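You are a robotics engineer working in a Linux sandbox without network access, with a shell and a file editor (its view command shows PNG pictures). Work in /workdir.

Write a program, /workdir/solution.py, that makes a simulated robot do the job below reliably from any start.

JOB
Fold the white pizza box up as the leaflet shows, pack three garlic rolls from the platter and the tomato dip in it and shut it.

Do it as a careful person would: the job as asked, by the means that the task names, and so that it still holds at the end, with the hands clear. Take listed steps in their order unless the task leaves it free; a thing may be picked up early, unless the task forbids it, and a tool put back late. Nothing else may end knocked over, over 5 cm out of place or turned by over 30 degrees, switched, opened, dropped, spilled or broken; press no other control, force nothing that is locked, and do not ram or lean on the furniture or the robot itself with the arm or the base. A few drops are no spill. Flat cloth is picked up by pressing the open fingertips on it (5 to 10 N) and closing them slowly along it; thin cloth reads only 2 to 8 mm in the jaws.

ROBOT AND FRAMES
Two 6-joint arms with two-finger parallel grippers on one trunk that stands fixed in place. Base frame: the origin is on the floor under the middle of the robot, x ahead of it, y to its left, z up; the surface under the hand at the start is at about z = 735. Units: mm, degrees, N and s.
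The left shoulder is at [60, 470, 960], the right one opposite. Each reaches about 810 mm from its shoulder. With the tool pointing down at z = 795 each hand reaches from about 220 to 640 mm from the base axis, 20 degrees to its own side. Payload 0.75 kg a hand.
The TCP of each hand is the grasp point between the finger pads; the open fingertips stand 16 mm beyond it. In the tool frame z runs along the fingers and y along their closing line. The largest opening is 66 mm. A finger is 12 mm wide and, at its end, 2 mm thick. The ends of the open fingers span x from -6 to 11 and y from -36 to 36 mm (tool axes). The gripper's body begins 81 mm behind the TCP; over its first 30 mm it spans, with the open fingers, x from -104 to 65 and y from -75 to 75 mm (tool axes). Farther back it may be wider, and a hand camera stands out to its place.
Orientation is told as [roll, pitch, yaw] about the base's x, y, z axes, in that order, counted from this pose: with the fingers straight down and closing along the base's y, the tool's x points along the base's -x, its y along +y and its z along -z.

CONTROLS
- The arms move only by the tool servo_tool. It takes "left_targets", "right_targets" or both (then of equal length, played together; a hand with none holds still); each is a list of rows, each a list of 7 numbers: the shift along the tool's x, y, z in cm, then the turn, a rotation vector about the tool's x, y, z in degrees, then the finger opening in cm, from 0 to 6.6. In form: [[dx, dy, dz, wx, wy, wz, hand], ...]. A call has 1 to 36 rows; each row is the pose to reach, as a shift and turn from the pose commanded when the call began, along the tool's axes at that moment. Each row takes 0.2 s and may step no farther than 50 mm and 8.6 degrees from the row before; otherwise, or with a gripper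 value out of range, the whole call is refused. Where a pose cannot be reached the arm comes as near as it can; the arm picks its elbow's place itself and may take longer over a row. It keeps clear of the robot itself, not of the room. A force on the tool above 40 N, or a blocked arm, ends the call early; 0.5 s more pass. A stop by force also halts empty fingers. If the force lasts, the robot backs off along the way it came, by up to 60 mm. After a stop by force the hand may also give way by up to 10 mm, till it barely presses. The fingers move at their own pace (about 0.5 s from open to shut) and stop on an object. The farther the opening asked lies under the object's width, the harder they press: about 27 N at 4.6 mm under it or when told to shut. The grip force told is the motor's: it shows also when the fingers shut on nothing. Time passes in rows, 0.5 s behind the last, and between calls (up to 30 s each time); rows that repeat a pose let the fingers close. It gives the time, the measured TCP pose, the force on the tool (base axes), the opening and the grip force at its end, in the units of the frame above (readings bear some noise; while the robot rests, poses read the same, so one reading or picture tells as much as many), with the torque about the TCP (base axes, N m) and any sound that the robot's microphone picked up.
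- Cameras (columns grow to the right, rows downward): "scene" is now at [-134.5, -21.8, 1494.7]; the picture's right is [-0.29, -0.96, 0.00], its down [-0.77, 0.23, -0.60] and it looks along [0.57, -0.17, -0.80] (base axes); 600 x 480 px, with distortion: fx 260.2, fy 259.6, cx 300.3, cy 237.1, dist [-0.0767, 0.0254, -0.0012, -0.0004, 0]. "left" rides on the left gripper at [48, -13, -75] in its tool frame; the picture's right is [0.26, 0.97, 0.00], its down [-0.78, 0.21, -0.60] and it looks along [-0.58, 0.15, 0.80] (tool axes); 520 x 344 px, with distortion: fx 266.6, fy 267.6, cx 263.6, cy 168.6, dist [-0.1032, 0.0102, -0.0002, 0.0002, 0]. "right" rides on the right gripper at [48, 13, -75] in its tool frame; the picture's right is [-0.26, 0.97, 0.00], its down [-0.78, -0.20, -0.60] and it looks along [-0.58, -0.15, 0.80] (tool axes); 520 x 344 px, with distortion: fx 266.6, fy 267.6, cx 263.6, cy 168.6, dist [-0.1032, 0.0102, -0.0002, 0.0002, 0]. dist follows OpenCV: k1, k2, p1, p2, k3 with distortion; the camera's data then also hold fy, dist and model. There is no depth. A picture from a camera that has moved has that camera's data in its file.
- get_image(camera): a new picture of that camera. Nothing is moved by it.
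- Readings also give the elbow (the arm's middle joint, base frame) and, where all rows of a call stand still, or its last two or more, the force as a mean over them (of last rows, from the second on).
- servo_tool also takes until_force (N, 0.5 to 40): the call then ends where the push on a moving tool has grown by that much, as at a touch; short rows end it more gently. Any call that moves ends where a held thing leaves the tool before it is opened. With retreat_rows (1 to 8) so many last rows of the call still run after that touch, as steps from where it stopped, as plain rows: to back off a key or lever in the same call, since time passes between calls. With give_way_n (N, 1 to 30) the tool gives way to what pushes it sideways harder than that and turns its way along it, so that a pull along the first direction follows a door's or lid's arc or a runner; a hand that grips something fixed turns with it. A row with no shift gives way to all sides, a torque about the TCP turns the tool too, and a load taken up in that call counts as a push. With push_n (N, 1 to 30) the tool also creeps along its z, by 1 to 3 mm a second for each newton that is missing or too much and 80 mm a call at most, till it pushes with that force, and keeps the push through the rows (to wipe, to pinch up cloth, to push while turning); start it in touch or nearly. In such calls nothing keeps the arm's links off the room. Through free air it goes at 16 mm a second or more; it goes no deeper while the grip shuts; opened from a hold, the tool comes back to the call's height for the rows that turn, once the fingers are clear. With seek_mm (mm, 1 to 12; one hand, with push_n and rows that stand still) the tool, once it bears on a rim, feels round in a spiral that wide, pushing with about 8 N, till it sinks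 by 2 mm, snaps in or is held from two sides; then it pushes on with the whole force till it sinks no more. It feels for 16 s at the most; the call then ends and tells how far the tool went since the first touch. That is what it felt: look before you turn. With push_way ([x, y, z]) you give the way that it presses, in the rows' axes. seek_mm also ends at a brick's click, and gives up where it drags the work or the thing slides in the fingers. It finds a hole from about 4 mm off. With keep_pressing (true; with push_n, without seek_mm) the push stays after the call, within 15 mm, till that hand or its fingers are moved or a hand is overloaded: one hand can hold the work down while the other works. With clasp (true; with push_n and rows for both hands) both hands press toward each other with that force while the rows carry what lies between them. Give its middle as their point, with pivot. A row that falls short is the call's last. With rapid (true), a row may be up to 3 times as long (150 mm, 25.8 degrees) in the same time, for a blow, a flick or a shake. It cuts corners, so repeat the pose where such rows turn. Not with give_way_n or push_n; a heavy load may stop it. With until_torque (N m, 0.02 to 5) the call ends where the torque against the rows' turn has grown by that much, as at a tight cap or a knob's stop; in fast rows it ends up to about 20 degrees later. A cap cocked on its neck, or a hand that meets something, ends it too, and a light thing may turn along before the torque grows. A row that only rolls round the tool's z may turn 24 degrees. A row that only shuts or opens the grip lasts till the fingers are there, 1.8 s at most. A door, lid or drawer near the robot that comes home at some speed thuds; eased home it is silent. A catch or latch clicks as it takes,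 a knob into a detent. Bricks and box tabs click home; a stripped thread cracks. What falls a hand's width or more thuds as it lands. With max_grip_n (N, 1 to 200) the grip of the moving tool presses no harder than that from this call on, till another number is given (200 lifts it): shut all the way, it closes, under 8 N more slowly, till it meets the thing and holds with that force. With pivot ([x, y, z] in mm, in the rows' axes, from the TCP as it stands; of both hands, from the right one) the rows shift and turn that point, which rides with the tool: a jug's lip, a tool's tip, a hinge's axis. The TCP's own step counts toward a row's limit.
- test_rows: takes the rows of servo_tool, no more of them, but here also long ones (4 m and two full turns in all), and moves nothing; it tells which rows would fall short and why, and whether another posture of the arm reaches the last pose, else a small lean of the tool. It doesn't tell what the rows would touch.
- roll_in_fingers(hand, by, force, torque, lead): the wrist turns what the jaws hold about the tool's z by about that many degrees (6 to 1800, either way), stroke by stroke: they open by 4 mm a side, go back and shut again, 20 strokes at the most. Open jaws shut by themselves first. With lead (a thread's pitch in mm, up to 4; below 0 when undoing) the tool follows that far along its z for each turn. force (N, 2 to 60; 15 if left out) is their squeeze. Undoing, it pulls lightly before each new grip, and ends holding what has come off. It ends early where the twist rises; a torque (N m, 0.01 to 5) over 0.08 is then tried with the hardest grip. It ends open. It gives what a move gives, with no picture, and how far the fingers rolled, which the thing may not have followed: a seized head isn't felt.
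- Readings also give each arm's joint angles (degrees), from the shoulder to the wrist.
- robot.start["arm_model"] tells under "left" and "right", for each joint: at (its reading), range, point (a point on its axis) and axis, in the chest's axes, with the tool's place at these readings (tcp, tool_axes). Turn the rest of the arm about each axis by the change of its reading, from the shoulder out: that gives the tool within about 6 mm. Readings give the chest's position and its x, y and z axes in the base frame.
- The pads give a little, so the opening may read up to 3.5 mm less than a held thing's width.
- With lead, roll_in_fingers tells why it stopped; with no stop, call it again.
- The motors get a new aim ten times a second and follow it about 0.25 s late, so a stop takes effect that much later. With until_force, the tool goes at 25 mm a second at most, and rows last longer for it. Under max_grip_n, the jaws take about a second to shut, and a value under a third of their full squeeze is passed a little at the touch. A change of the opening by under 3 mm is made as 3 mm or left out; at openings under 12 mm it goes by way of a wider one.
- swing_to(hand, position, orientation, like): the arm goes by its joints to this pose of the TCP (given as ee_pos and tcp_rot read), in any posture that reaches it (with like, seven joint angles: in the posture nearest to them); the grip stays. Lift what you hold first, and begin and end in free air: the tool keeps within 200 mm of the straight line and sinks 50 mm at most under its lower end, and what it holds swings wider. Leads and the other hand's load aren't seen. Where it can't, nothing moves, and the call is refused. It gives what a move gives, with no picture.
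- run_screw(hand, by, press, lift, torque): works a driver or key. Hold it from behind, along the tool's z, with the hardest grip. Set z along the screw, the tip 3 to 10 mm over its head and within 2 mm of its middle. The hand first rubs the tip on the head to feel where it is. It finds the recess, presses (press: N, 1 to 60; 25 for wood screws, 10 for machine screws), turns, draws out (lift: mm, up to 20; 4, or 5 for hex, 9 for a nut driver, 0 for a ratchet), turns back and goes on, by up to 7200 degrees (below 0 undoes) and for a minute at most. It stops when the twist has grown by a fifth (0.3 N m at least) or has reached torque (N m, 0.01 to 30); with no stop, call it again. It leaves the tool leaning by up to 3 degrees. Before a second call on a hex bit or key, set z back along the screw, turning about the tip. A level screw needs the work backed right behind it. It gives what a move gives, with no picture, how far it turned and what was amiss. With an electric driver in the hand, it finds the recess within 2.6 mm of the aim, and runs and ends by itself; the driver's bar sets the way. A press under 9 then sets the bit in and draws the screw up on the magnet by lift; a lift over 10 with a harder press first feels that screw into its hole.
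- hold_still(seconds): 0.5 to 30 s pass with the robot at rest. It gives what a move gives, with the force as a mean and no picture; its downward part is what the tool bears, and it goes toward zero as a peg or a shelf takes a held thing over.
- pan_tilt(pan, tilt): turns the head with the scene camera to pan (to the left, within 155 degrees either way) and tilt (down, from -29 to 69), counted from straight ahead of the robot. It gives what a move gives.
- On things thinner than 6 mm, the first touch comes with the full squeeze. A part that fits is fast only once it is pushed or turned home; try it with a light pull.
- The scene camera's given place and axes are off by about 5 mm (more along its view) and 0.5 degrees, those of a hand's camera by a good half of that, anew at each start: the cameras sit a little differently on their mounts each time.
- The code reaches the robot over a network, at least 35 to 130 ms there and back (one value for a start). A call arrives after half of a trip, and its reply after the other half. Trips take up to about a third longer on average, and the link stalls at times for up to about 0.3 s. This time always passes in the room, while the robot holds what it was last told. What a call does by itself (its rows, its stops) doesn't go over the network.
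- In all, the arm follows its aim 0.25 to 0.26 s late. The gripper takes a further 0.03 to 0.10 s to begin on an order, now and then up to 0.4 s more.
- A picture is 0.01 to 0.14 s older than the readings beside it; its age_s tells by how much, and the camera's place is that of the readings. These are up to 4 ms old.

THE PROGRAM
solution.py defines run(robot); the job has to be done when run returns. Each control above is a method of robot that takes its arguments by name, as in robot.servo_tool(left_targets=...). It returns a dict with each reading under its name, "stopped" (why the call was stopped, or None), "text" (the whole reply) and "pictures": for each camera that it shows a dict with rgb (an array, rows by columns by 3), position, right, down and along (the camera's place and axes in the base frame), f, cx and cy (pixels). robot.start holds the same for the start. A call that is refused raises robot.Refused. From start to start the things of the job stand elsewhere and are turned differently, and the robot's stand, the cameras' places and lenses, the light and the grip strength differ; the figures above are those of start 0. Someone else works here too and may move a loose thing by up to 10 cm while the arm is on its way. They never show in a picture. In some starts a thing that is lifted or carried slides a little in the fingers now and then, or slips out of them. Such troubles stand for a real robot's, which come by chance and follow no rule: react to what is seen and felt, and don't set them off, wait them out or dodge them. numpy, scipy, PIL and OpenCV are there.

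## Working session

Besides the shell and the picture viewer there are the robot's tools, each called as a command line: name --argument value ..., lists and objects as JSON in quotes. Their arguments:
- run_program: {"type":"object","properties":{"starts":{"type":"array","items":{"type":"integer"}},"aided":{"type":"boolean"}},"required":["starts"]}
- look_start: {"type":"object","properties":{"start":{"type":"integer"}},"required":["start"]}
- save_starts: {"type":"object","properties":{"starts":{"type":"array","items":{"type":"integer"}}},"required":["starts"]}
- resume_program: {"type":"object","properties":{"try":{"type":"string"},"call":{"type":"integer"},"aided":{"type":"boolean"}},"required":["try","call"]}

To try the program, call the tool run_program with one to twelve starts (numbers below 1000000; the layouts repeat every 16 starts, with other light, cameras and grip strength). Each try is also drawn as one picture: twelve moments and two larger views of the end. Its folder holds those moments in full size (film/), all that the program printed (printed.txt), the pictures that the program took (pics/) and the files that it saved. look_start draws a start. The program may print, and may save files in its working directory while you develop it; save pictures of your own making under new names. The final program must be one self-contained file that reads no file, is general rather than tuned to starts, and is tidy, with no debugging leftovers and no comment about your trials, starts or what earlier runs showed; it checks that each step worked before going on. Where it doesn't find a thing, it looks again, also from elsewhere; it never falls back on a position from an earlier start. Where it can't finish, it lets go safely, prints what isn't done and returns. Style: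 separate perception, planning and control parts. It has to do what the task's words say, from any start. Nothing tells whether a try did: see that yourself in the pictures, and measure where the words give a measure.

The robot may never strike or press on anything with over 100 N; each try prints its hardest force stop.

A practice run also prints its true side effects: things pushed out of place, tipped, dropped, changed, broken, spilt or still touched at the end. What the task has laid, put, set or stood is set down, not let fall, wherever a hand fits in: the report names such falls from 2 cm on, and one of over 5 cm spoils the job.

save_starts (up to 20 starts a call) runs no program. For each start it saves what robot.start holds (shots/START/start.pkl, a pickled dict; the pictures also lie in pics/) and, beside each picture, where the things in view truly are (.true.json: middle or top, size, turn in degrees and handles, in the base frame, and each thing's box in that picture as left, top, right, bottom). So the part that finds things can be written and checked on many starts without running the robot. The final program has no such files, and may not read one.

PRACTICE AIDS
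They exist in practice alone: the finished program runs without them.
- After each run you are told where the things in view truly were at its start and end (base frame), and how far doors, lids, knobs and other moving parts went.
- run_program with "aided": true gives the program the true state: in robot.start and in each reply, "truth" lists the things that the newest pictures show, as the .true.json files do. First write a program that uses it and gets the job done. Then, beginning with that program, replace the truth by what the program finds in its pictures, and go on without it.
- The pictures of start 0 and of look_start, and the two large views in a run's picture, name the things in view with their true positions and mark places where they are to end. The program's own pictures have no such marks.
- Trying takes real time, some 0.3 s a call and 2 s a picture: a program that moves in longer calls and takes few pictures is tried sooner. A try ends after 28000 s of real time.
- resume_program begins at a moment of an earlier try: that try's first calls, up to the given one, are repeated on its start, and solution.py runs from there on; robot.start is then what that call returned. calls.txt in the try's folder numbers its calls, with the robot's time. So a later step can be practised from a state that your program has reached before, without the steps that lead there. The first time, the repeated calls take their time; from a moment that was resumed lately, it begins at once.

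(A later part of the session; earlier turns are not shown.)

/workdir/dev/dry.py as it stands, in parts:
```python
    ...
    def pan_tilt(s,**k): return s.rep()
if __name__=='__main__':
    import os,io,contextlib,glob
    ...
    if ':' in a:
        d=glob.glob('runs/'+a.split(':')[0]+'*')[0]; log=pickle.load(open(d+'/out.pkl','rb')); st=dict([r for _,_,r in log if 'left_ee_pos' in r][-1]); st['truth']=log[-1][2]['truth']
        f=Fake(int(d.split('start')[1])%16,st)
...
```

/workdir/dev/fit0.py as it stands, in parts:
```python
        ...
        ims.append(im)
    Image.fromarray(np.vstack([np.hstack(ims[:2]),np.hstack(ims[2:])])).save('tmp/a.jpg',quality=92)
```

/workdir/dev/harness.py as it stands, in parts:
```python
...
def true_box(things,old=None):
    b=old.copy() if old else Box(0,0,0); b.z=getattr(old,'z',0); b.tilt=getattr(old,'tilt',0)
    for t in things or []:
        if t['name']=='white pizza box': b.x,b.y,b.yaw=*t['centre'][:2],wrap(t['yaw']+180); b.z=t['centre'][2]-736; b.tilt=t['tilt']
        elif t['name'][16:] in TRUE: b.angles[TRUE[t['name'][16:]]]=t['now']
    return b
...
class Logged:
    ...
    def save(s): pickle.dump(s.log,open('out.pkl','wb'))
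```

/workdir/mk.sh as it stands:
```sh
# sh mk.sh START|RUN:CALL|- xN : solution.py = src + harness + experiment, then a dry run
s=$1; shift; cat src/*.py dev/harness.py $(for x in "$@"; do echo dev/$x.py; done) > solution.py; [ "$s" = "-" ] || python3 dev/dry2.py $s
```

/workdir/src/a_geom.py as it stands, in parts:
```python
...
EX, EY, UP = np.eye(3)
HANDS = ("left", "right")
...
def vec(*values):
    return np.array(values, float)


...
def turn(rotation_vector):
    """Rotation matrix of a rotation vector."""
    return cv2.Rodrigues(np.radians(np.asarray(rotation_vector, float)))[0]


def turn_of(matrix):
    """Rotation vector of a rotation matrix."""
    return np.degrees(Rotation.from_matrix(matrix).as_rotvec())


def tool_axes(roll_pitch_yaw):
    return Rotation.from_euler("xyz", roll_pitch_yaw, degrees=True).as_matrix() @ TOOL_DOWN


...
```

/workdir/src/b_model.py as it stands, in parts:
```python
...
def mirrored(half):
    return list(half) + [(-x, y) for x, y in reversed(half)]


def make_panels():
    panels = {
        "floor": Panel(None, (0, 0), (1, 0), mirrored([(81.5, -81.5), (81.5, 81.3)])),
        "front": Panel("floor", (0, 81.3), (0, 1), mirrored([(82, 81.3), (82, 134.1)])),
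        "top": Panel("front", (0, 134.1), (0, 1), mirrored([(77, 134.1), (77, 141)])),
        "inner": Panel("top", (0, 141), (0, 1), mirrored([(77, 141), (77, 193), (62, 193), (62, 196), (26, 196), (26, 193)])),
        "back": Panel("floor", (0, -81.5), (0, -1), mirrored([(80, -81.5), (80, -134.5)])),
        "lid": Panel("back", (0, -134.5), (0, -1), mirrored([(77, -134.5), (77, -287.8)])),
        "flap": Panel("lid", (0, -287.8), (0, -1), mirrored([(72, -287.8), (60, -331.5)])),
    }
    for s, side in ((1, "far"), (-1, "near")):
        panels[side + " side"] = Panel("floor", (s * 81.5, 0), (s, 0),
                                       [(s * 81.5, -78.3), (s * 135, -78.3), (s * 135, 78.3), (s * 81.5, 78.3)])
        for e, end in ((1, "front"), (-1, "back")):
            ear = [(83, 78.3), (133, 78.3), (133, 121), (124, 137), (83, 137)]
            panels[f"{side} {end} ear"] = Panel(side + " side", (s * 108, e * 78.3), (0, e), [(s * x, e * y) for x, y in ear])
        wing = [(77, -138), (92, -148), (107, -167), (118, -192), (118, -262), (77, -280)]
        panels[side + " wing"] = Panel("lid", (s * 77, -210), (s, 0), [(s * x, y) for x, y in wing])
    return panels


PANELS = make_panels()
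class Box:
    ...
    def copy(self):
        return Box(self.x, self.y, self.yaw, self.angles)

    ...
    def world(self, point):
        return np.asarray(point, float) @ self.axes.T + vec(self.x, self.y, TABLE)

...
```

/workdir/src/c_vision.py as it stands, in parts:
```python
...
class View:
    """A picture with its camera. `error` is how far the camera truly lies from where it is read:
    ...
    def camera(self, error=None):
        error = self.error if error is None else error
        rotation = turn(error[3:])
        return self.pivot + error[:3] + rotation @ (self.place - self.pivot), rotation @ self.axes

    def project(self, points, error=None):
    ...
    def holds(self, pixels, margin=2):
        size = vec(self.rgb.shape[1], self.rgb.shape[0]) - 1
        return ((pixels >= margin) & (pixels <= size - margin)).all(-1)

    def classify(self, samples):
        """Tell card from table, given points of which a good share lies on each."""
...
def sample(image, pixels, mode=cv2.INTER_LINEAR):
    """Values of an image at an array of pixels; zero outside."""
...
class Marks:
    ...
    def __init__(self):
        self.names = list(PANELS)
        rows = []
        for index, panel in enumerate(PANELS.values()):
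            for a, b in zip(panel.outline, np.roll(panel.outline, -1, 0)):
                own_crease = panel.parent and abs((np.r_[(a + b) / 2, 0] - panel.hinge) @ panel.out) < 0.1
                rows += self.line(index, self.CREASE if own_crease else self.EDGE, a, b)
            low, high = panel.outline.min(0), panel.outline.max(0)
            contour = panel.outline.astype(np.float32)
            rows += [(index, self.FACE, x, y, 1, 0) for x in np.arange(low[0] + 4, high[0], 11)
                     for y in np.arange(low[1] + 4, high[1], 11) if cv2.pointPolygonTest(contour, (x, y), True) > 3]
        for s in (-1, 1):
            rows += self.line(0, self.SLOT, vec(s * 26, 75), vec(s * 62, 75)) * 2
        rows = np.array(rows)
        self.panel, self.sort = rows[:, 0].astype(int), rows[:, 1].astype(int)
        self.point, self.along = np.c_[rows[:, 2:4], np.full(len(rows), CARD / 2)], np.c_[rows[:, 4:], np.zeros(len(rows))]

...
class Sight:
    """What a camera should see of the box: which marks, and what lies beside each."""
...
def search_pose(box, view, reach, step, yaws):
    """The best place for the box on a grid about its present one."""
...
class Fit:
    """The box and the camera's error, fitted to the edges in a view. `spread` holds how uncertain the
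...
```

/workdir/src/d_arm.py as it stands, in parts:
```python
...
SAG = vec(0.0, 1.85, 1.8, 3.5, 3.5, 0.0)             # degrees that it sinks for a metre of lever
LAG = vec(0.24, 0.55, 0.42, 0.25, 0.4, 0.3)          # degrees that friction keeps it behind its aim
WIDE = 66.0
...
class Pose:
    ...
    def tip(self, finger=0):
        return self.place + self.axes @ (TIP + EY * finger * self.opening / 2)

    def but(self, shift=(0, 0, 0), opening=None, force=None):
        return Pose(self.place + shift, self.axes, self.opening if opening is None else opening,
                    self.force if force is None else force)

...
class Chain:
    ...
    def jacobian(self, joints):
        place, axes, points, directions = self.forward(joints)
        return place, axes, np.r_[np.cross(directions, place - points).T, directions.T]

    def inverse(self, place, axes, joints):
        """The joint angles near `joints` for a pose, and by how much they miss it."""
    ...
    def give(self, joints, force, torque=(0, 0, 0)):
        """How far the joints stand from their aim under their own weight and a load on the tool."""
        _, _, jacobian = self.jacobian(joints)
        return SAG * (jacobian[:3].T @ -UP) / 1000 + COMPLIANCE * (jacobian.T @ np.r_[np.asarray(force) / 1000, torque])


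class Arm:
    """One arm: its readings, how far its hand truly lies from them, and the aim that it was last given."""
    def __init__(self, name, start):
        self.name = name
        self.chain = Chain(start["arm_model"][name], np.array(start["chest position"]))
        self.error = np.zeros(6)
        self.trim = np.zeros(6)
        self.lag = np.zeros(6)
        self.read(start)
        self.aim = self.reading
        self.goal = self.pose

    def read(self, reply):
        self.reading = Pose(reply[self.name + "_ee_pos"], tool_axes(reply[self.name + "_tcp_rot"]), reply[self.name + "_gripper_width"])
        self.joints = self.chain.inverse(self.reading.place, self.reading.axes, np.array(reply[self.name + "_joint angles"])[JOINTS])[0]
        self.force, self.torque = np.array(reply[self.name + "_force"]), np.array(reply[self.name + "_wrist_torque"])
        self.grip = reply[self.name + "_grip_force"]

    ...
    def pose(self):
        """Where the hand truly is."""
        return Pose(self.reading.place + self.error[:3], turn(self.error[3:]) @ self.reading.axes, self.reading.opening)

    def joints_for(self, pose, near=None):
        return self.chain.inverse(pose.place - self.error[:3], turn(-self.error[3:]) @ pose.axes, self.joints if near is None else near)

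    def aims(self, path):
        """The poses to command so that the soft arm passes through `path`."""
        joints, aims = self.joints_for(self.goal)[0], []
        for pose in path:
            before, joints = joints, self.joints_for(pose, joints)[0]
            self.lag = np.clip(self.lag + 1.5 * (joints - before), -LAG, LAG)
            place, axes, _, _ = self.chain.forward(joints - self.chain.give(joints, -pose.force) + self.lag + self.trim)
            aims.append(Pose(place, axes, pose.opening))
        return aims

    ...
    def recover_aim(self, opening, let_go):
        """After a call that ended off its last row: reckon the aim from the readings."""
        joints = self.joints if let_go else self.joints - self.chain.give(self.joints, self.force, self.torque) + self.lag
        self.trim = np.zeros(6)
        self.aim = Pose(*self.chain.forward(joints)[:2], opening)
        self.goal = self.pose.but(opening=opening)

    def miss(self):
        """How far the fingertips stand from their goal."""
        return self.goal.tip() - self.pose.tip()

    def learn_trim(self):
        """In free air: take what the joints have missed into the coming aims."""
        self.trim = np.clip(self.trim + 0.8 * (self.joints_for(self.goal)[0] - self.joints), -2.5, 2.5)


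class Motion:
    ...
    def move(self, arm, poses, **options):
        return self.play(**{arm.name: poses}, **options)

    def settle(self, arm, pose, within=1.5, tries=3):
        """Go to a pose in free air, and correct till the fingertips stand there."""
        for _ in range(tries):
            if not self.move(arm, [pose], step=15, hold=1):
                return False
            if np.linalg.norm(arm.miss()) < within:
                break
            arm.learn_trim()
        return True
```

```bash
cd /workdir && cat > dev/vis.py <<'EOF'
import sys,pickle,json,glob,time
for f in sorted(glob.glob('src/*.py'))+['dev/harness.py']: exec(compile(open(f).read(),f,'exec'))
from PIL import Image
def load(run): return pickle.load(open(sorted(glob.glob(f'runs/{run}*'))[-1]+'/out.pkl','rb'))
def draw(view,box,s=1.5,txt='',crop=None,flip=False):
    im=(255*(view.rgb/255)**.75).astype(np.uint8); im=cv2.resize(im,None,fx=s,fy=s,interpolation=cv2.INTER_CUBIC)
    if box is not None:
        S=Sight(box,view); uv=(view.project(S.points)+.5)*s-.5
        for m,c in((S.outline,(255,0,0)),(S.dark,(0,200,0)),(S.rim,(0,80,255))):
            for u,v in uv[m]:
                if abs(u)<5000 and abs(v)<5000: cv2.circle(im,(int(u*16),int(v*16)),14,c,-1,cv2.LINE_AA,4)
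    if crop: im=np.ascontiguousarray(im[int(crop[1]*s):int(crop[3]*s),int(crop[0]*s):int(crop[2]*s)])
    if flip: im=np.ascontiguousarray(im[::-1,::-1])
    cv2.putText(im,txt,(3,14),0,.5,(255,255,0)); return im
def sheet(ims,n,name='tmp/a.jpg'):
    H=max(i.shape[0] for i in ims); W=max(i.shape[1] for i in ims); ims=[np.pad(i,((0,H-i.shape[0]),(0,W-i.shape[1]),(0,0))) for i in ims]
    while len(ims)%n: ims.append(ims[0]*0)
    Image.fromarray(np.vstack([np.hstack(ims[i:i+n]) for i in range(0,len(ims),n)])).save(name,quality=88)
EOF
cat > dev/t2.py <<'EOF'
exec(open('dev/vis.py').read()); np.set_printoptions(precision=2,suppress=True,linewidth=200,sign=' ',floatmode='fixed')
L=load('022_start4'); A=Arm('left',L[0][2]); p,Rm=A.reading.place,A.reading.axes; qc0=A.joints; q0=A.joints; n=0
for name,k,r,st in L[1:]:
    if 'left_targets' not in k: continue
    row=k['left_targets'][-1]; p,Rm=p+Rm@np.array(row[:3])*10,Rm@turn(row[3:6]); A.read(r); qc=A.chain.inverse(p,Rm,A.joints)[0]
    _,_,J=A.chain.jacobian(A.joints); tau=J.T@np.r_[A.force/1000,A.torque]
    if n<30: print('%2d %5.1f'%(len(k['left_targets']),r['time']),'dcmd',(qc-qc0).clip(-9,9)[:5],'dq',(A.joints-q0).clip(-9,9)[:5],'off',(A.joints-qc-A.chain.give(A.joints,np.zeros(3)))[:5],'tau',tau[1:3])
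    qc0,q0=qc,A.joints; n+=1
EOF
python3 dev/t2.py
```

```text
 8   2.2 dcmd [-9.00 -9.00  9.00 -2.73 -1.62] dq [-9.00 -9.00  9.00 -1.95 -2.08] off [-0.03 -0.10 -0.39  0.75 -0.23] tau [-0.21 -1.11]
 2   3.2 dcmd [ 0.00 -0.01  0.01 -0.00 -0.01] dq [-0.00 -0.05  0.10 -0.05  0.04] off [-0.03 -0.15 -0.29  0.71 -0.18] tau [-0.06 -0.91]
 2   4.3 dcmd [ 0.22  0.57 -0.11 -0.36 -0.18] dq [-0.07  0.07 -0.00 -0.63 -0.04] off [-0.33 -0.65 -0.18  0.43 -0.04] tau [ 0.30  0.15]
 2   5.3 dcmd [ 0.28  0.51 -0.10  0.14 -0.14] dq [ 0.35  0.02  0.02 -0.07 -0.15] off [-0.25 -1.14 -0.06  0.21 -0.05] tau [-0.19 -0.23]
 8   7.7 dcmd [-2.96  9.00 -9.00  3.05 -9.00] dq [-2.52  9.00 -9.00  3.46 -9.00] off [ 0.19 -1.67  0.19  0.67  0.26] tau [ 0.78  1.66]
 2   8.8 dcmd [-0.00  0.00 -0.00  0.00  0.00] dq [ 0.03  0.05 -0.10  0.02 -0.09] off [ 0.22 -1.62  0.09  0.69  0.16] tau [ 0.42  1.30]
 2   9.8 dcmd [-0.38 -0.40  0.52 -0.73  0.46] dq [-0.29  0.11 -0.00 -0.80  0.42] off [ 0.31 -1.10 -0.42  0.62  0.12] tau [-0.06  0.22]
 2  10.9 dcmd [-0.15 -0.50  0.54 -0.09  0.12] dq [-0.06 -0.00  0.30 -0.03 -0.16] off [ 0.40 -0.60 -0.66  0.68 -0.16] tau [-0.86 -1.15]
 2  12.1 dcmd [-0.10 -5.18 -1.01 -0.07  5.91] dq [-0.18 -4.93  0.25 -0.22  5.43] off [ 0.31 -0.34  0.59  0.53 -0.63] tau [ 0.93  0.21]
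 2  13.2 dcmd [ 0.00 -0.01  0.01  0.00 -0.01] dq [-0.03  0.02 -0.11  0.06  0.18] off [ 0.28 -0.32  0.46  0.59 -0.44] tau [ 0.55 -0.20]
 2  14.2 dcmd [ 0.07  0.56 -0.83  0.06 -0.35] dq [ 0.01 -0.08 -0.96 -0.11  0.01] off [ 0.22 -0.96  0.32  0.42 -0.09] tau [ 0.38  0.79]
 2  15.2 dcmd [ 0.06  0.61 -0.04  0.14 -0.37] dq [ 0.00  0.04 -0.49 -0.04 -0.14] off [ 0.16 -1.53 -0.13  0.23  0.13] tau [-0.09  0.88]
 6  17.2 dcmd [ 9.00 -9.00  9.00 -9.00 -9.00] dq [ 9.00 -9.00  9.00 -9.00 -9.00] off [-0.28 -0.10 -1.05  1.19 -0.16] tau [ 0.70 -0.66]
 2  18.3 dcmd [-0.00  0.00  0.00 -0.00  0.00] dq [ 0.02 -0.06  0.21 -0.82 -0.06] off [-0.26 -0.16 -0.84  0.38 -0.21] tau [ 0.66 -0.81]
 2  19.3 dcmd [-0.04 -0.98  0.00  0.33  0.86] dq [ 0.11 -0.88  0.08 -0.14  1.06] off [-0.11 -0.06 -0.77 -0.11 -0.00] tau [ 0.28 -0.86]
 2  20.4 dcmd [-0.13 -0.27 -0.07  0.44  0.01] dq [ 0.02 -0.15  0.03  0.75 -0.02] off [ 0.03  0.06 -0.68  0.20 -0.04] tau [ 1.06  0.28]
 6  22.4 dcmd [ 5.47 -6.76  8.23  9.00  9.00] dq [ 5.16 -7.15  7.98  9.00  9.00] off [-0.28 -0.12 -0.78 -0.29 -0.34] tau [ 0.09 -0.69]
 2  23.5 dcmd [-0.00 -0.00 -0.00  0.00  0.00] dq [-0.00 -0.03  0.00  0.24  0.15] off [-0.28 -0.14 -0.77 -0.06 -0.19] tau [-0.13 -1.19]
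 2  24.5 dcmd [ 0.22  0.13  0.05 -0.22 -0.51] dq [ 0.14 -0.03  0.08 -0.06 -0.33] off [-0.36 -0.31 -0.75  0.11 -0.01] tau [ 0.23 -0.09]
 2  25.8 dcmd [ 0.00 -7.76 -2.82 -0.00  9.00] dq [ 0.16 -7.49 -2.17  0.05  9.00] off [-0.21 -0.04 -0.16  0.16 -0.11] tau [ 0.87  0.52]
 2  26.8 dcmd [-0.00 -0.01  0.01  0.01  0.00] dq [ 0.00 -0.01 -0.13  0.02  0.28] off [-0.20 -0.04 -0.30  0.18  0.17] tau [ 0.47  0.06]
 2  27.9 dcmd [-0.02 -0.05  0.30 -0.24 -0.39] dq [ 0.09 -0.14 -0.01 -0.35 -0.31] off [-0.10 -0.13 -0.62  0.06  0.25] tau [ 0.32 -0.10]
 2  29.0 dcmd [-0.08  0.06  0.31  0.03 -0.15] dq [-0.00 -0.07  0.19  0.10 -0.56] off [-0.02 -0.26 -0.74  0.13 -0.18] tau [ 0.10 -0.84]
14  32.5 dcmd [-9.00  6.50  6.97  0.03 -9.00] dq [-9.00  5.50  7.85  1.43 -9.00] off [ 0.13 -1.21  0.23  1.54 -0.26] tau [ 0.15  0.86]
 2  33.6 dcmd [ 0.00  0.00 -0.00 -0.00  0.00] dq [ 0.02  0.06 -0.06  0.00 -0.00] off [ 0.15 -1.15  0.17  1.54 -0.26] tau [ 0.04  0.92]
 2  34.6 dcmd [ 0.24 -0.14 -0.68 -1.14  0.78] dq [ 0.00  0.00 -0.59 -1.13  0.45] off [-0.09 -1.01  0.26  1.55 -0.59] tau [ 0.29  1.16]
 2  35.7 dcmd [ 0.24 -0.14 -0.21 -0.24  0.41] dq [-0.03 -0.01 -0.30  0.12  0.50] off [-0.35 -0.89  0.17  1.90 -0.50] tau [ 0.21  0.53]
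 4  37.3 dcmd [-0.84 -0.12 -9.00  9.00  9.00] dq [-0.35 -0.31 -9.00  8.14  9.00] off [ 0.14 -1.02  0.11  0.66 -0.07] tau [ 0.32  1.10]
 2  38.3 dcmd [-0.00  0.00 -0.00  0.00  0.00] dq [ 0.03  0.03 -0.10 -0.02  0.28] off [ 0.17 -0.99  0.01  0.64  0.21] tau [-0.14  0.63]
 2  39.4 dcmd [-0.16 -0.04  0.16  0.67 -1.18] dq [-0.23  0.06 -0.04  0.73 -1.10] off [ 0.09 -0.91 -0.19  0.71  0.28] tau [ 0.03  0.42]
```

```bash
cd /workdir && python3 - <<'EOF'
s=open('src/d_arm.py').read()
s=s.replace("LAG = vec(0.24, 0.55, 0.42, 0.25, 0.4, 0.3)  ","LAG = vec(0.27, 0.68, 0.5, 0.22, 0.26, 0.3)  ")
s=s.replace("""        self.aim = self.reading
        self.goal = self.pose
""","""        self.recover_aim(self.reading.opening, False)
""")
s=s.replace("self.lag + 1.5 * (joints - before)","self.lag + 5 * (joints - before)")
s=s.replace('''    def learn_trim(self):
        """In free air: take what the joints have missed into the coming aims."""
        self.trim = np.clip(self.trim + 0.8 * (self.joints_for(self.goal)[0] - self.joints), -2.5, 2.5)
''','''    def anchor(self):
        """In free air: go on from where the hand has got to, and take what it has missed into the coming aims."""
        aimed = self.chain.inverse(self.aim.place, self.aim.axes, self.joints)[0]
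        self.trim = np.clip(aimed - self.joints + self.chain.give(self.joints, np.zeros(3)) - self.lag, -2.5, 2.5)
        self.goal = self.pose.but(opening=self.goal.opening)
''')
s=s.replace("""            if not self.move(arm, [pose], step=15, hold=1):
                return False
            if np.linalg.norm(arm.miss()) < within:
                break
            arm.learn_trim()
""","""            arm.anchor()
            if np.linalg.norm(pose.tip() - arm.pose.tip()) < within:
                break
            if not self.move(arm, [pose], step=15):
                return False
""")
open('src/d_arm.py','w').write(s)
EOF
cat > dev/t3.py <<'EOF'
exec(open('dev/vis.py').read())
ims=[]
for run in sys.argv[1:]:
    L=load(run); box=true_box(L[0][2]['truth']); last=L[0][2]; err={h:np.zeros(6) for h in HANDS}
    for name,k,r,st in L:
        if 'left_ee_pos' in r: last=r
        for cam,pic in (r.get('pictures') or {}).items():
            if cam=='scene': continue
            p=np.array(last[cam+'_ee_pos']); v=View(pic,p,err[cam]); v.classify(np.vstack([Sight(box,v).points]))
            b=search_pose(box,v,24,4,range(-6,7,2))
            Rz=turn(UP*(box.yaw-b.yaw)); e=v.error.copy(); c0,c1=vec(b.x,b.y,0),vec(box.x,box.y,0)
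            e[:3]=c1+Rz@(p+e[:3]-c0)-p; e[3:]=turn_of(Rz@turn(e[3:])); v.error=e
            f=Fit(box,v,vec(.3,.3,.2,8,8,6,4,4,4),spans=(14,10,6,3,2,2))
            A=tool_axes(last[cam+'_tcp_rot'])
            print(cam[0],p.round(),f.error,'tool',A.T@f.error[:3],A.T@f.error[3:],f.count,'%.2f'%f.share,np.sqrt(np.diag(f.covariance))[3:])
            if f.share>.5: err[cam]=f.error
            if run==sys.argv[1]: ims.append(draw(v,f.box,.85,str(len(ims))))
sheet(ims[2:18],4)
EOF
python3 dev/t3.py 022_start4 022_start12
```

```text
r [ 353. -273. 1034.] [-6.6 -0.5  0.6  0.4  0.3 -3.6] tool [ 6.7 -0.5 -0.5] [-0.5  0.3  3.6] 29 0.78 [6.9 3.5 5.3 0.8 1.1 0.7]
l [351.  31. 988.] [12.3 10.  -3.1  3.8 -0.7  2.7] tool [-12.2  10.    3.1] [-3.8 -0.7 -2.8] 137 0.72 [2.4 1.2 0.8 0.2 0.4 0.3]
l [380. 248. 953.] [11.4  4.  -0.3  5.1 -0.1  1.5] tool [-5.4 10.7 -1.5] [-3.   3.4 -2.7] 187 0.74 [3.  1.5 0.8 0.3 0.7 0.3]
l [512. 173. 777.] [ 4.  -1.4 -4.5  4.1  0.1  1.2] tool [-1.5  4.   4.5] [-0.   4.2 -1.2] 51 0.72 [0.7 1.4 1.  0.4 0.8 0.3]
l [515. 174. 830.] [ 5.  35.7 -4.7  5.9  0.9  5.2] tool [35.5  6.2  4.6] [ 0.6  6.  -5.1] 8 0.30 [4.5 6.2 3.5 1.7 2.8 0.8]
l [466. 173. 796.] [14.2 -7.9 -3.9  1.7 -2.5  0.8] tool [-8.4  9.2 11.1] [-2.5  1.8  0.2] 59 0.63 [1.4 2.7 2.1 0.3 0.9 0.4]
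l [302. 168. 782.] [34.6  5.8 -1.9  4.  -2.4  3.8] tool [ 4.7 34.8  1.7] [-2.5  3.9 -3.8] 4 0.06 [2.3 3.1 3.9 1.  0.8 0.9]
l [404. 339. 780.] [ 2.6  1.6 -3.9  4.9 -0.6 -0.7] tool [-2.7  1.5  3.9] [-4.8 -0.9  0.7] 55 0.92 [1.7 0.9 1.1 1.1 0.9 0.4]
l [371. 322. 859.] [ 3.9  6.2 -4.7  5.1  0.5 -0.1] tool [-5.7  6.   2.6] [-4.7  0.4 -2.1] 60 0.58 [2.4 2.3 1.3 1.  0.9 0.3]
l [402. 309. 789.] [ -3.1 -12.6  -3.2   3.    2.8   3.4] tool [-8.3 -3.6  9.8] [ 0.2  3.1 -4.3] 44 0.21 [2.5 1.6 1.4 0.2 0.4 0.4]
l [407. 226. 871.] [ 9.   0.3 -0.5  4.7 -0.9  1.6] tool [-0.2  9.   0.6] [-0.7  4.7 -1.8] 96 0.68 [1.8 0.8 0.5 0.3 0.5 0.3]
l [353.  67. 881.] [11.5  6.1 -3.3  4.5 -1.   1.4] tool [-4.7 12.3  2.5] [-3.7  2.4 -2.1] 93 0.56 [2.  0.7 1.  0.1 0.6 0.3]
l [362.  20. 799.] [ 7.3  3.1 -3.1  4.2 -0.8  1.1] tool [2.9 7.4 3.1] [-0.9  4.2 -1.1] 58 0.54 [1.1 0.5 1.2 0.3 0.5 0.3]
r [ 362. -104.  951.] [ 2.3 -2.3  3.1 -0.1  1.1 -3. ] tool [ 0.1 -3.1 -3.2] [-1.2  1.   2.8] 131 0.62 [2.3 2.1 1.4 0.5 0.5 0.2]
r [371. -47. 848.] [ 5.3  0.5  4.1 -1.5  3.  -3.3] tool [-4.1  0.4 -5.3] [0.5 3.  3.6] 58 0.56 [1.7 1.9 1.1 0.7 0.6 0.3]
r [ 397. -116.  814.] [ 1.5  0.8  3.8 -0.3  1.4 -3.6] tool [-1.  -1.4 -3.8] [-1.3  0.5  3.6] 127 0.73 [1.2 0.4 0.8 0.2 0.2 0.2]
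r [407. 105. 784.] [ 3.5 -1.   2.6  0.2  2.6 -2.9] tool [-1.4 -3.6 -2.2] [-0.8  0.7  3.8] 89 0.86 [1.2 0.7 0.7 0.2 0.3 0.4]
r [382.  87. 818.] [-10.1  -0.9   2.3  -0.1   0.3  -4.7] tool [ 8.7  5.2 -2.5] [ 1.1 -1.7  4.2] 48 0.48 [4.9 0.7 1.2 0.3 1.  0.8]
r [ 378. -326. 1028.] [-12.4   9.3  -0.7   0.2  -0.9  -2.3] tool [12.3  9.3  0.9] [-0.2 -0.9  2.3] 29 0.74 [6.1 5.2 5.5 1.  1.3 0.7]
l [ 352.   32. 1017.] [ 3.   1.7 -4.   1.6 -2.3  1. ] tool [-3.1  1.6  4. ] [-1.6 -2.2 -1.1] 179 0.79 [2.6 1.5 0.8 0.2 0.4 0.3]
l [334. 230. 951.] [ 3.2  4.  -2.5  2.7 -2.1 -0.7] tool [-1.5  5.   2.1] [-3.4 -0.4 -0.5] 182 0.72 [2.8 1.5 0.8 0.4 0.6 0.2]
l [480. 187. 776.] [ 1.1 -0.6 -3.8  2.9 -1.6 -1.2] tool [-0.9  0.9  3.8] [-2.3  2.4  1.2] 52 0.70 [0.7 1.5 0.8 0.4 0.6 0.3]
l [482. 187. 828.] [-4.5 24.7 -3.1 -0.4 -2.4  2.7] tool [25.1  2.1  2.9] [-2.3 -1.  -2.7] 4 0.09 [3.4 7.2 3.2 1.1 1.6 1.1]
l [434. 178. 792.] [  5.2 -10.8  -1.    1.   -2.6  -2. ] tool [-11.8   1.4   2. ] [-2.8 -0.9  1.7] 64 0.64 [1.4 1.6 1.7 0.3 0.6 0.4]
l [278. 132. 785.] [-0.4  0.6 -1.   2.  -1.9 -1.9] tool [ 0.7 -0.2  1. ] [-2.3  1.5  2. ] 39 0.52 [0.6 1.3 1.3 0.3 0.3 0.3]
l [336. 322. 779.] [-1.9 -3.2 -3.7  3.  -1.9 -3. ] tool [ 2.7 -2.5  3.7] [-2.4 -2.6  3. ] 59 0.87 [1.8 1.1 0.8 1.1 0.6 0.3]
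l [311. 300. 861.] [-0.5  3.1 -4.8  3.3 -0.7 -1.8] tool [-2.3  3.1  4.3] [-3.5 -1.6  0.4] 73 0.67 [1.5 1.6 0.8 0.7 0.5 0.3]
l [338. 296. 785.] [-14.2 -11.9  -6.7   2.1  -1.3  -0.4] tool [ -2.4 -16.7  10.2] [-1.2  1.7  1.3] 72 0.34 [1.8 1.5 0.6 0.2 0.4 0.5]
l [366. 212. 872.] [ 5.7 -0.3 -1.3  2.7 -1.9 -1.1] tool [-2.   5.5  0.9] [-2.8  2.1  0.5] 99 0.62 [1.6 0.9 0.5 0.3 0.4 0.3]
l [349.  48. 880.] [ 1.3  1.7 -5.1  2.2 -2.7 -0.4] tool [-1.2  2.1  5. ] [-3.3 -1.2 -0.2] 93 0.58 [1.4 0.8 1.  0.2 0.5 0.3]
l [369.   2. 800.] [ 0.5 -0.1 -7.6  0.9 -2.8 -0.7] tool [-0.2  0.4  7.6] [-3.   0.2  0.7] 87 0.81 [0.9 0.5 1.  0.3 0.4 0.3]
r [ 396. -119.  950.] [-1.3 -1.  -2.3  1.1  1.2 -1.1] tool [0.9 0.2 2.7] [-1.9  0.   0.7] 135 0.63 [2.9 1.9 1.8 0.4 0.7 0.3]
r [394. -61. 851.] [ 2.   3.1 -1.1 -0.3  2.2 -1.8] tool [-2.9  2.5  0.4] [-0.7  2.2  1.7] 57 0.53 [1.6 2.3 1.1 0.8 0.6 0.4]
r [ 432. -123.  809.] [-0.7  1.6 -1.2  0.7  1.3 -2. ] tool [-1.7  0.5  1.2] [-1.3 -0.8  2. ] 126 0.76 [1.2 0.5 0.8 0.2 0.2 0.2]
r [396. 101. 793.] [ 3.8  0.6  1.7  0.6  2.  -1.5] tool [-1.7 -3.8 -1. ] [-1.  -0.4  2.3] 89 0.84 [1.5 1.1 0.6 0.2 0.3 0.5]
r [372.  70. 810.] [ 2.5  0.1 -0.   1.1  1.9 -1.9] tool [-1.9 -1.6 -0.2] [-1.5 -0.2  2.4] 58 0.83 [3.1 0.8 0.9 0.3 0.6 0.6]
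```

View /workdir/tmp/a.jpg

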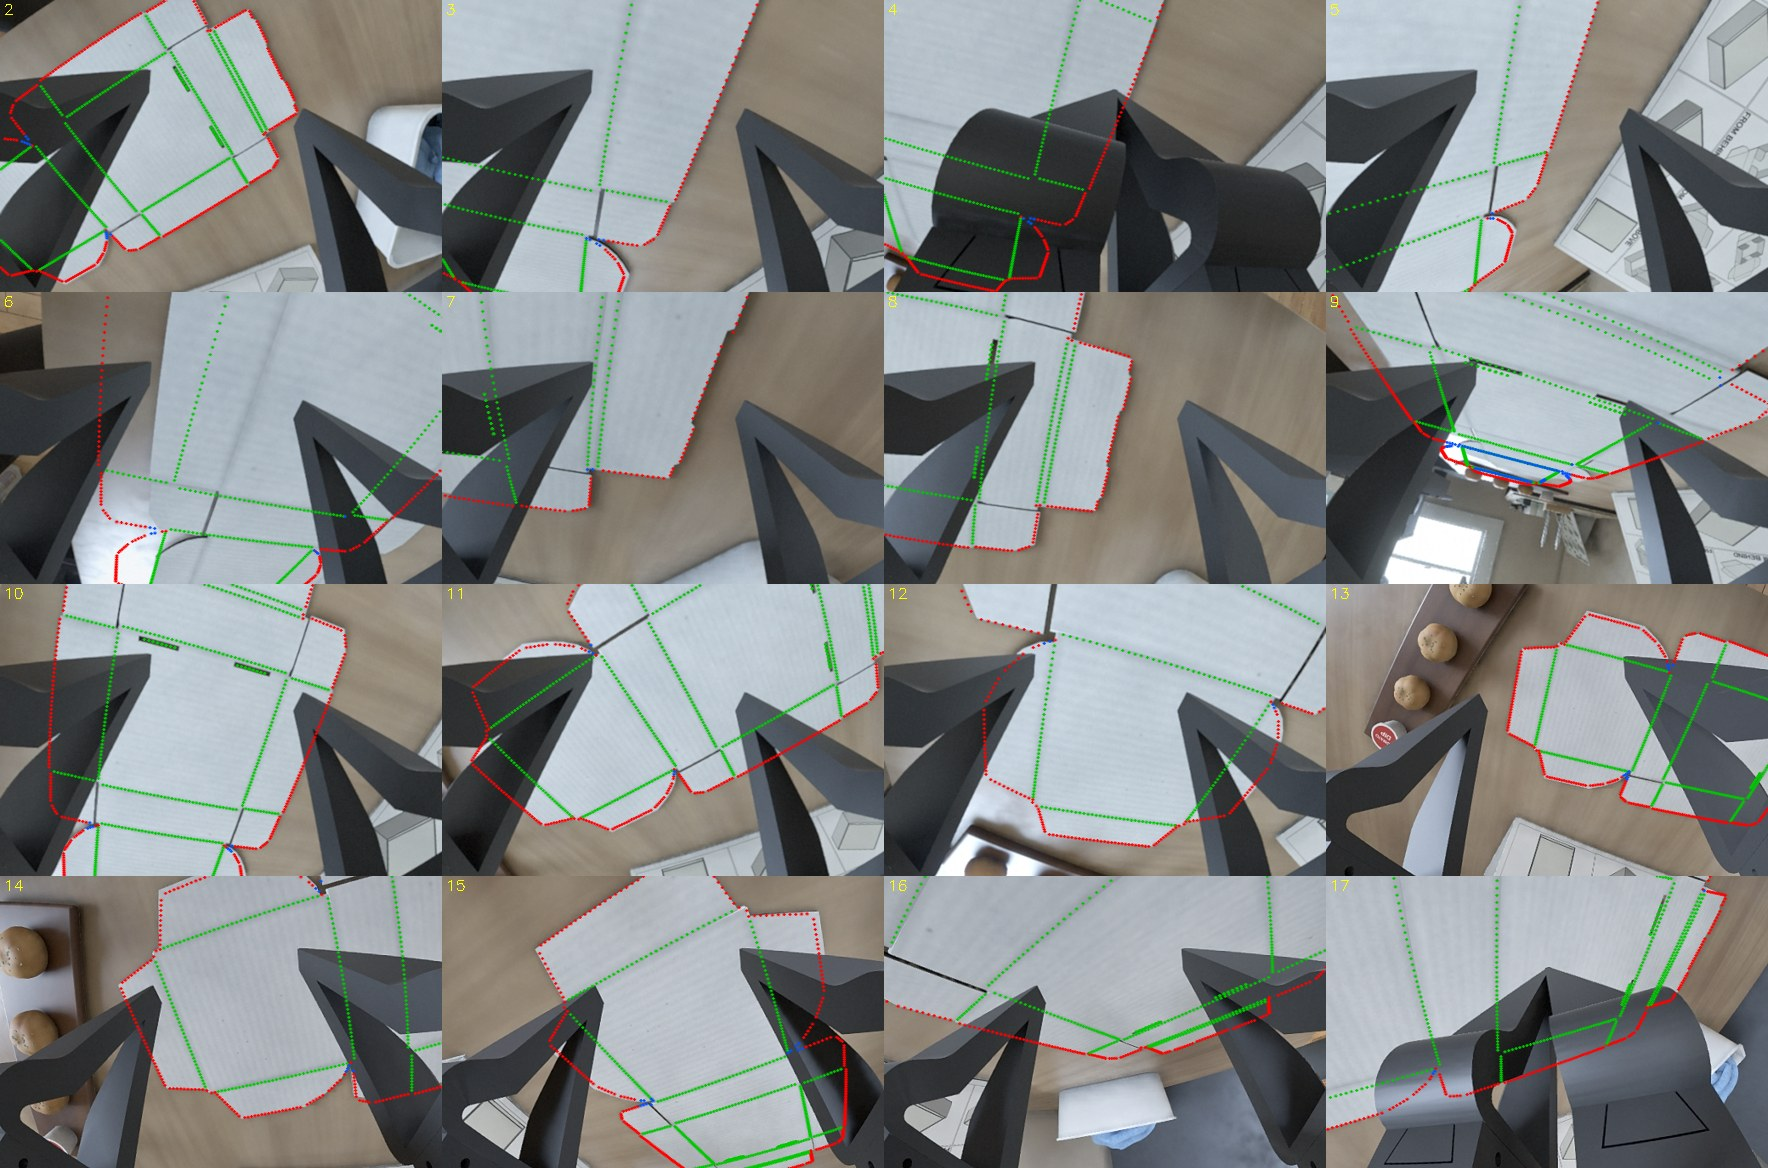

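```bash
cd /workdir && cat > dev/t4.py <<'EOF'
exec(open('dev/vis.py').read())
def views(run):
    L=load(run); box=true_box(L[0][2]['truth']); last=L[0][2]; err={h:np.zeros(6) for h in HANDS}; out=[]; seen=set()
    for name,k,r,st in L:
        if 'left_ee_pos' in r: last=r
        for cam,pic in (r.get('pictures') or {}).items():
            if cam=='scene': continue
            p=np.array(last[cam+'_ee_pos']); v=View(pic,p,err[cam]); v.classify(np.vstack([Sight(box,v).points]))
            if p[2]>900:
                b=search_pose(box,v,24,4,range(-6,7,2))
                Rz=turn(UP*(box.yaw-b.yaw)); e=v.error.copy(); c0,c1=vec(b.x,b.y,0),vec(box.x,box.y,0)
                e[:3]=c1+Rz@(p+e[:3]-c0)-p; e[3:]=turn_of(Rz@turn(e[3:])); v.error=e
            f=Fit(box,v,vec(.3,.3,.2,8,8,6,2,2,2),spans=(20,14,10,6,3,2,2))
            if f.share>.5: err[cam]=f.error
            out.append((cam,v,f,last))
    return box,out,L[0][2]
if __name__=='__main__':
    s=3; X,Y=np.meshgrid(np.arange(-145,145,1/s),np.arange(-340,205,1/s),indexing='ij'); stack=[]
    for run in ('022_start4','022_start12'):
        box,V,_=views(run); print([round(f.share,2) for _,_,f,_ in V])
        for cam,v,f,_ in V:
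            if f.share<.55: continue
            P=f.box.world(np.stack([X,Y,X*0+3],-1)); px=v.project(P); g=sample(v.white,px); d=np.linalg.norm(P-v.camera()[0],axis=-1); h=v.camera()[0][2]-738
            w=v.holds(px)*(sample(v.robot,px)==0)*(h/d**2)**3*1e6*(h/d>.5); stack.append((g,w))
    im=sum(g*w for g,w in stack)/(sum(w for g,w in stack)+1e-9); im=cv2.cvtColor(np.clip((im-.2)*260,0,255).astype(np.uint8),cv2.COLOR_GRAY2RGB)
    for p in PANELS.values(): cv2.polylines(im,[((p.outline[:,::-1]+(340,145))*s*16).astype(np.int32)],True,(255,0,0),1,cv2.LINE_AA,4)
    for y in range(-340,205,20): cv2.putText(im,str(y),((y+340)*s-10,145*s),0,.35,(0,0,255)); cv2.circle(im,((y+340)*s,145*s+5),1,(0,0,255))
    Image.fromarray(im).save('tmp/a.jpg',quality=92); pickle.dump((sum(g*w for g,w in stack)/(sum(w for g,w in stack)+1e-9)),open('tmp/mosaic.pkl','wb'))
EOF
python3 dev/t4.py
```

```text
[np.float64(0.86), np.float64(0.65), np.float64(0.67), np.float64(0.69), np.float64(0.62), np.float64(0.65), np.float64(0.43), np.float64(0.73), np.float64(0.68), np.float64(0.06), np.float64(0.65), np.float64(0.54), np.float64(0.42), np.float64(0.61), np.float64(0.45), np.float64(0.71), np.float64(0.9), np.float64(0.69)]
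[np.float64(0.72), np.float64(0.71), np.float64(0.74), np.float64(0.68), np.float64(0.48), np.float64(0.66), np.float64(0.48), np.float64(0.78), np.float64(0.71), np.float64(0.7), np.float64(0.66), np.float64(0.61), np.float64(0.8), np.float64(0.64), np.float64(0.43), np.float64(0.79), np.float64(0.82), np.float64(0.87)]
```

View /workdir/tmp/a.jpg

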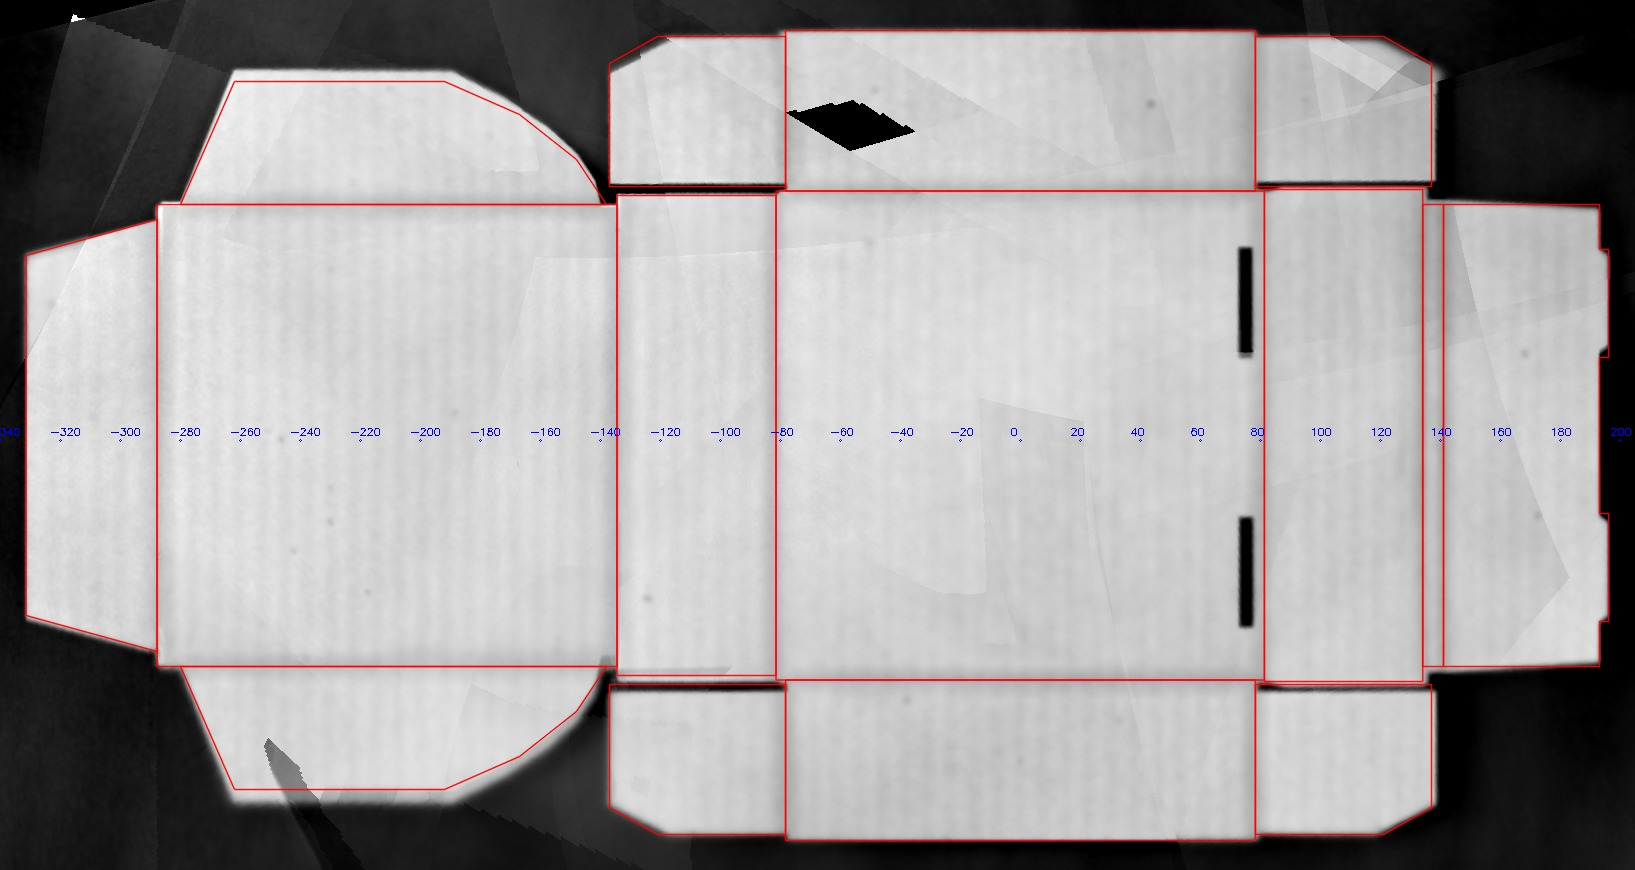

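```bash
cd /workdir && python3 - <<'EOF'
s=open('src/b_model.py').read()
s=s.replace("mirrored([(82, 81.3), (82, 134.1)])","mirrored([(82.6, 81.3), (82.6, 134.1)])")
s=s.replace("mirrored([(77, 134.1), (77, 141)])","mirrored([(78.5, 134.1), (78.5, 141)])")
s=s.replace("mirrored([(77, 141), (77, 193), (62, 193), (62, 196), (26, 196), (26, 193)])","mirrored([(78.5, 141), (77, 193), (62, 193), (60, 196), (29, 196), (27, 193)])")
s=s.replace("mirrored([(80, -81.5), (80, -134.5)])","mirrored([(81.3, -81.5), (81.3, -134.5)])")
s=s.replace("mirrored([(72, -287.8), (60, -331.5)])","mirrored([(72.5, -287.8), (60.5, -331.5)])")
s=s.replace("[(83, 78.3), (133, 78.3), (133, 121), (124, 137), (83, 137)]","[(84.3, 78.3), (132.7, 78.3), (132.7, 120.5), (123, 137.2), (84.3, 137.2)]")
s=s.replace("[(77, -138), (92, -148), (107, -167), (118, -192), (118, -262), (77, -280)]","[(77, -138), (94.5, -148), (110, -166.5), (121.5, -188.5), (121.5, -262.5), (77, -281)]")
open('src/b_model.py','w').write(s)
s=open('src/c_vision.py').read()
s=s.replace("vec(s * 26, 75), vec(s * 62, 75)","vec(s * 27, 75), vec(s * 63, 75)")
open('src/c_vision.py','w').write(s)
EOF
cat > dev/t5.py <<'EOF'
__name__='x'; exec(open('dev/t4.py').read())
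def skew(v): return np.cross(np.eye(3),v)
for run in ('022_start4','022_start12'):
    box,V,st=views(run)
    for h in HANDS:
        A=Arm(h,st); D=[]
        for cam,v,f,last in V:
            if cam!=h or f.share<.55 or f.count<30: continue
            A.read(last); p,R,J=A.chain.jacobian(A.joints); Jq=J*np.r_[[np.pi/180]*3,[1]*3][:,None]
            Hm=np.block([[R,-skew(p-v.place)@R*np.pi/180],[np.zeros((3,3)),R]])
            Hb=np.block([[np.eye(3),-skew(p-A.chain.shoulder)*np.pi/180],[np.zeros((3,3)),np.eye(3)]])
            g=J[:3].T@-UP/1000
            Hbox=np.array([[1,0,0,0,0,0],[0,1,0,0,0,0],[*np.cross(UP,p-vec(box.x,box.y,0))*np.pi/180,0,0,1]]).T
            D.append((f.error,f.covariance[3:9,3:9]+np.diag([.7,.7,.7,.15,.15,.15])**2,Jq,Hm,Hb,Jq*g,Hbox,p))
        for label,use in (('q+mount',(1,1,0,0)),('+base',(1,1,1,0)),('+sag',(1,1,0,1)),('all',(1,1,1,1))):
            sd=np.r_[np.full(6,2.),2,2,3,.3,.3,.3,np.r_[3,3,3,.5,.5,.5]*use[2]+1e-4,np.full(6,3.)*use[3]+1e-4,.3,.3,.3]
            N=np.diag(1/sd**2); b=np.zeros(len(sd))
            for e,C,*H,p in D: H=np.hstack(H); W=np.linalg.inv(C); N+=H.T@W@H; b+=H.T@W@e
            x=np.linalg.solve(N,b); res=[e-np.hstack(H)@x for e,C,*H,p in D]; chi=[r@np.linalg.solve(d[1],r) for r,d in zip(res,D)]
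            print(run,h,label,'chi',np.array(chi),'dq',x[:6],'mount',x[6:12],'base',x[12:18] if use[2] else '','sag',x[18:24] if use[3] else '')
            if label=='q+mount': print('   rms',np.sqrt(np.mean(np.square(res),0)))
EOF
python3 dev/t5.py
```

```text
022_start4 left q+mount chi [ 4.9  2.7 17.7  4.8 23.1 12.9  6.6  1.9  6.4  3.6] dq [ 0.2  1.5 -1.9 -3.1  2.7  2.9] mount [-4.8  0.2 -0.2 -0.2  0.4 -0. ] base  sag 
   rms [1.8 2.9 1.  0.5 0.5 0.3]
022_start4 left +base chi [4.1 1.  1.6 1.2 5.  4.8 0.6 1.2 2.  0.9] dq [ 0.7  0.5 -0.1 -3.   2.5  3.4] mount [-4.1  0.5  0.1 -0.1  0.2 -0.1] base [ 9.1 -2.2 -1.1 -0.1 -0.2 -0. ] sag 
022_start4 left +sag chi [ 6.7  1.1 13.5  4.1 18.  12.8  6.6  0.7  7.1  4. ] dq [ 0.2  2.6 -2.3 -3.1  2.8  2.9] mount [-4.1  0.2 -1.9 -0.2  0.2 -0. ] base  sag [ 0.  -1.6  0.3 -2.2 -0.9  0. ]
022_start4 left all chi [4.1 1.  1.7 1.  4.8 5.2 0.4 1.  2.1 0.9] dq [ 0.7  0.7 -0.2 -3.   2.4  3.4] mount [-4.1  0.6  0.1 -0.1  0.2 -0.1] base [ 8.9 -2.2 -0.8 -0.1 -0.2 -0. ] sag [ 0.  -0.2  0.2 -1.2  0.4  0. ]
022_start4 right q+mount chi [1.8 1.6 0.4 0.9 0.6] dq [-0.5  0.2 -0.6  1.   1.1  2.5] mount [-1.8 -1.3 -1.3 -0.1  0.1  0.1] base  sag 
   rms [0.8 1.  0.6 0.2 0.2 0.2]
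022_start4 right +base chi [1.8 1.3 0.3 0.6 0.5] dq [-0.5  0.1 -0.3  0.9  0.9  2.5] mount [-1.4 -1.4 -1.6 -0.1  0.1  0.1] base [ 0.5  1.2  0.5  0.1  0.1 -0. ] sag 
022_start4 right +sag chi [1.4 1.4 0.4 0.7 0.5] dq [-0.5 -0.1 -0.5  1.   1.   2.5] mount [-2.2 -1.2 -0.6 -0.1  0.2  0.1] base  sag [ 0.   0.2  0.4 -0.3  0.4 -0. ]
022_start4 right all chi [1.2 1.  0.3 0.5 0.4] dq [-0.5 -0.2 -0.3  0.8  0.9  2.5] mount [-1.8 -1.4 -0.8 -0.1  0.2  0.1] base [ 0.4  1.2  0.2  0.2  0.2 -0. ] sag [ 0.   0.2  0.6 -0.2  0.4 -0. ]
022_start12 left q+mount chi [5.4 1.9 0.8 0.6 5.7 0.7 0.4 2.2 2.3 1.2 0.4] dq [ 1.1  0.5 -0.6 -3.3  0.2  1.3] mount [ 0.1 -0.   2.3 -0.   0.2 -0. ] base  sag 
   rms [2.  1.2 0.8 0.3 0.4 0.1]
022_start12 left +base chi [5.2 1.9 0.7 0.6 5.7 0.8 0.4 1.4 2.1 1.3 0.4] dq [ 1.   0.2 -0.7 -3.3  0.3  1.3] mount [ 0.1 -0.   2.  -0.   0.2 -0. ] base [-0.5 -0.4 -0.7  0.1  0.2 -0.1] sag 
022_start12 left +sag chi [5.2 1.8 0.8 0.5 5.5 0.8 0.5 1.8 2.6 1.2 0.6] dq [ 1.1  0.4 -0.6 -3.3  0.2  1.3] mount [ 0.  -0.   2.5 -0.   0.2 -0. ] base  sag [ 0.   0.1 -0.1  0.6  0.7 -0. ]
022_start12 left all chi [4.9 1.8 0.7 0.5 5.4 0.8 0.5 1.1 2.4 1.2 0.5] dq [ 1.  -0.  -0.5 -3.3  0.3  1.3] mount [ 0.  -0.1  2.  -0.   0.2 -0. ] base [-0.2 -0.6 -1.1  0.1  0.2 -0.1] sag [ 0.   0.3 -0.2  0.1  0.5 -0. ]
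022_start12 right q+mount chi [6.1 0.7 1.6 0.6 0.7 0.8] dq [-0.6 -0.1  0.2  1.7  0.2  0.6] mount [-2.2 -1.   1.4 -0.2  0.2  0. ] base  sag 
   rms [4.1 4.2 1.1 0.7 0.7 0.3]
022_start12 right +base chi [6.2 0.8 1.3 0.5 0.6 0.5] dq [-0.6 -0.1 -0.1  1.7  0.3  0.5] mount [-2.2 -0.9  0.7 -0.1  0.2  0. ] base [-0.5 -0.1 -0.6 -0.   0.2 -0. ] sag 
022_start12 right +sag chi [5.8 0.9 2.  0.6 0.4 0.6] dq [-0.6  0.2  0.2  1.7  0.2  0.6] mount [-1.8 -1.   0.6 -0.2  0.1  0. ] base  sag [ 0.  -0.3 -0.6 -0.5 -0.  -0. ]
022_start12 right all chi [5.8 0.9 1.7 0.5 0.5 0.5] dq [-0.6  0.   0.1  1.6  0.3  0.6] mount [-1.8 -0.9  0.2 -0.1  0.2  0. ] base [-0.4  0.  -0.6 -0.   0.2 -0. ] sag [ 0.  -0.1 -0.8 -0.1 -0.1 -0. ]
```

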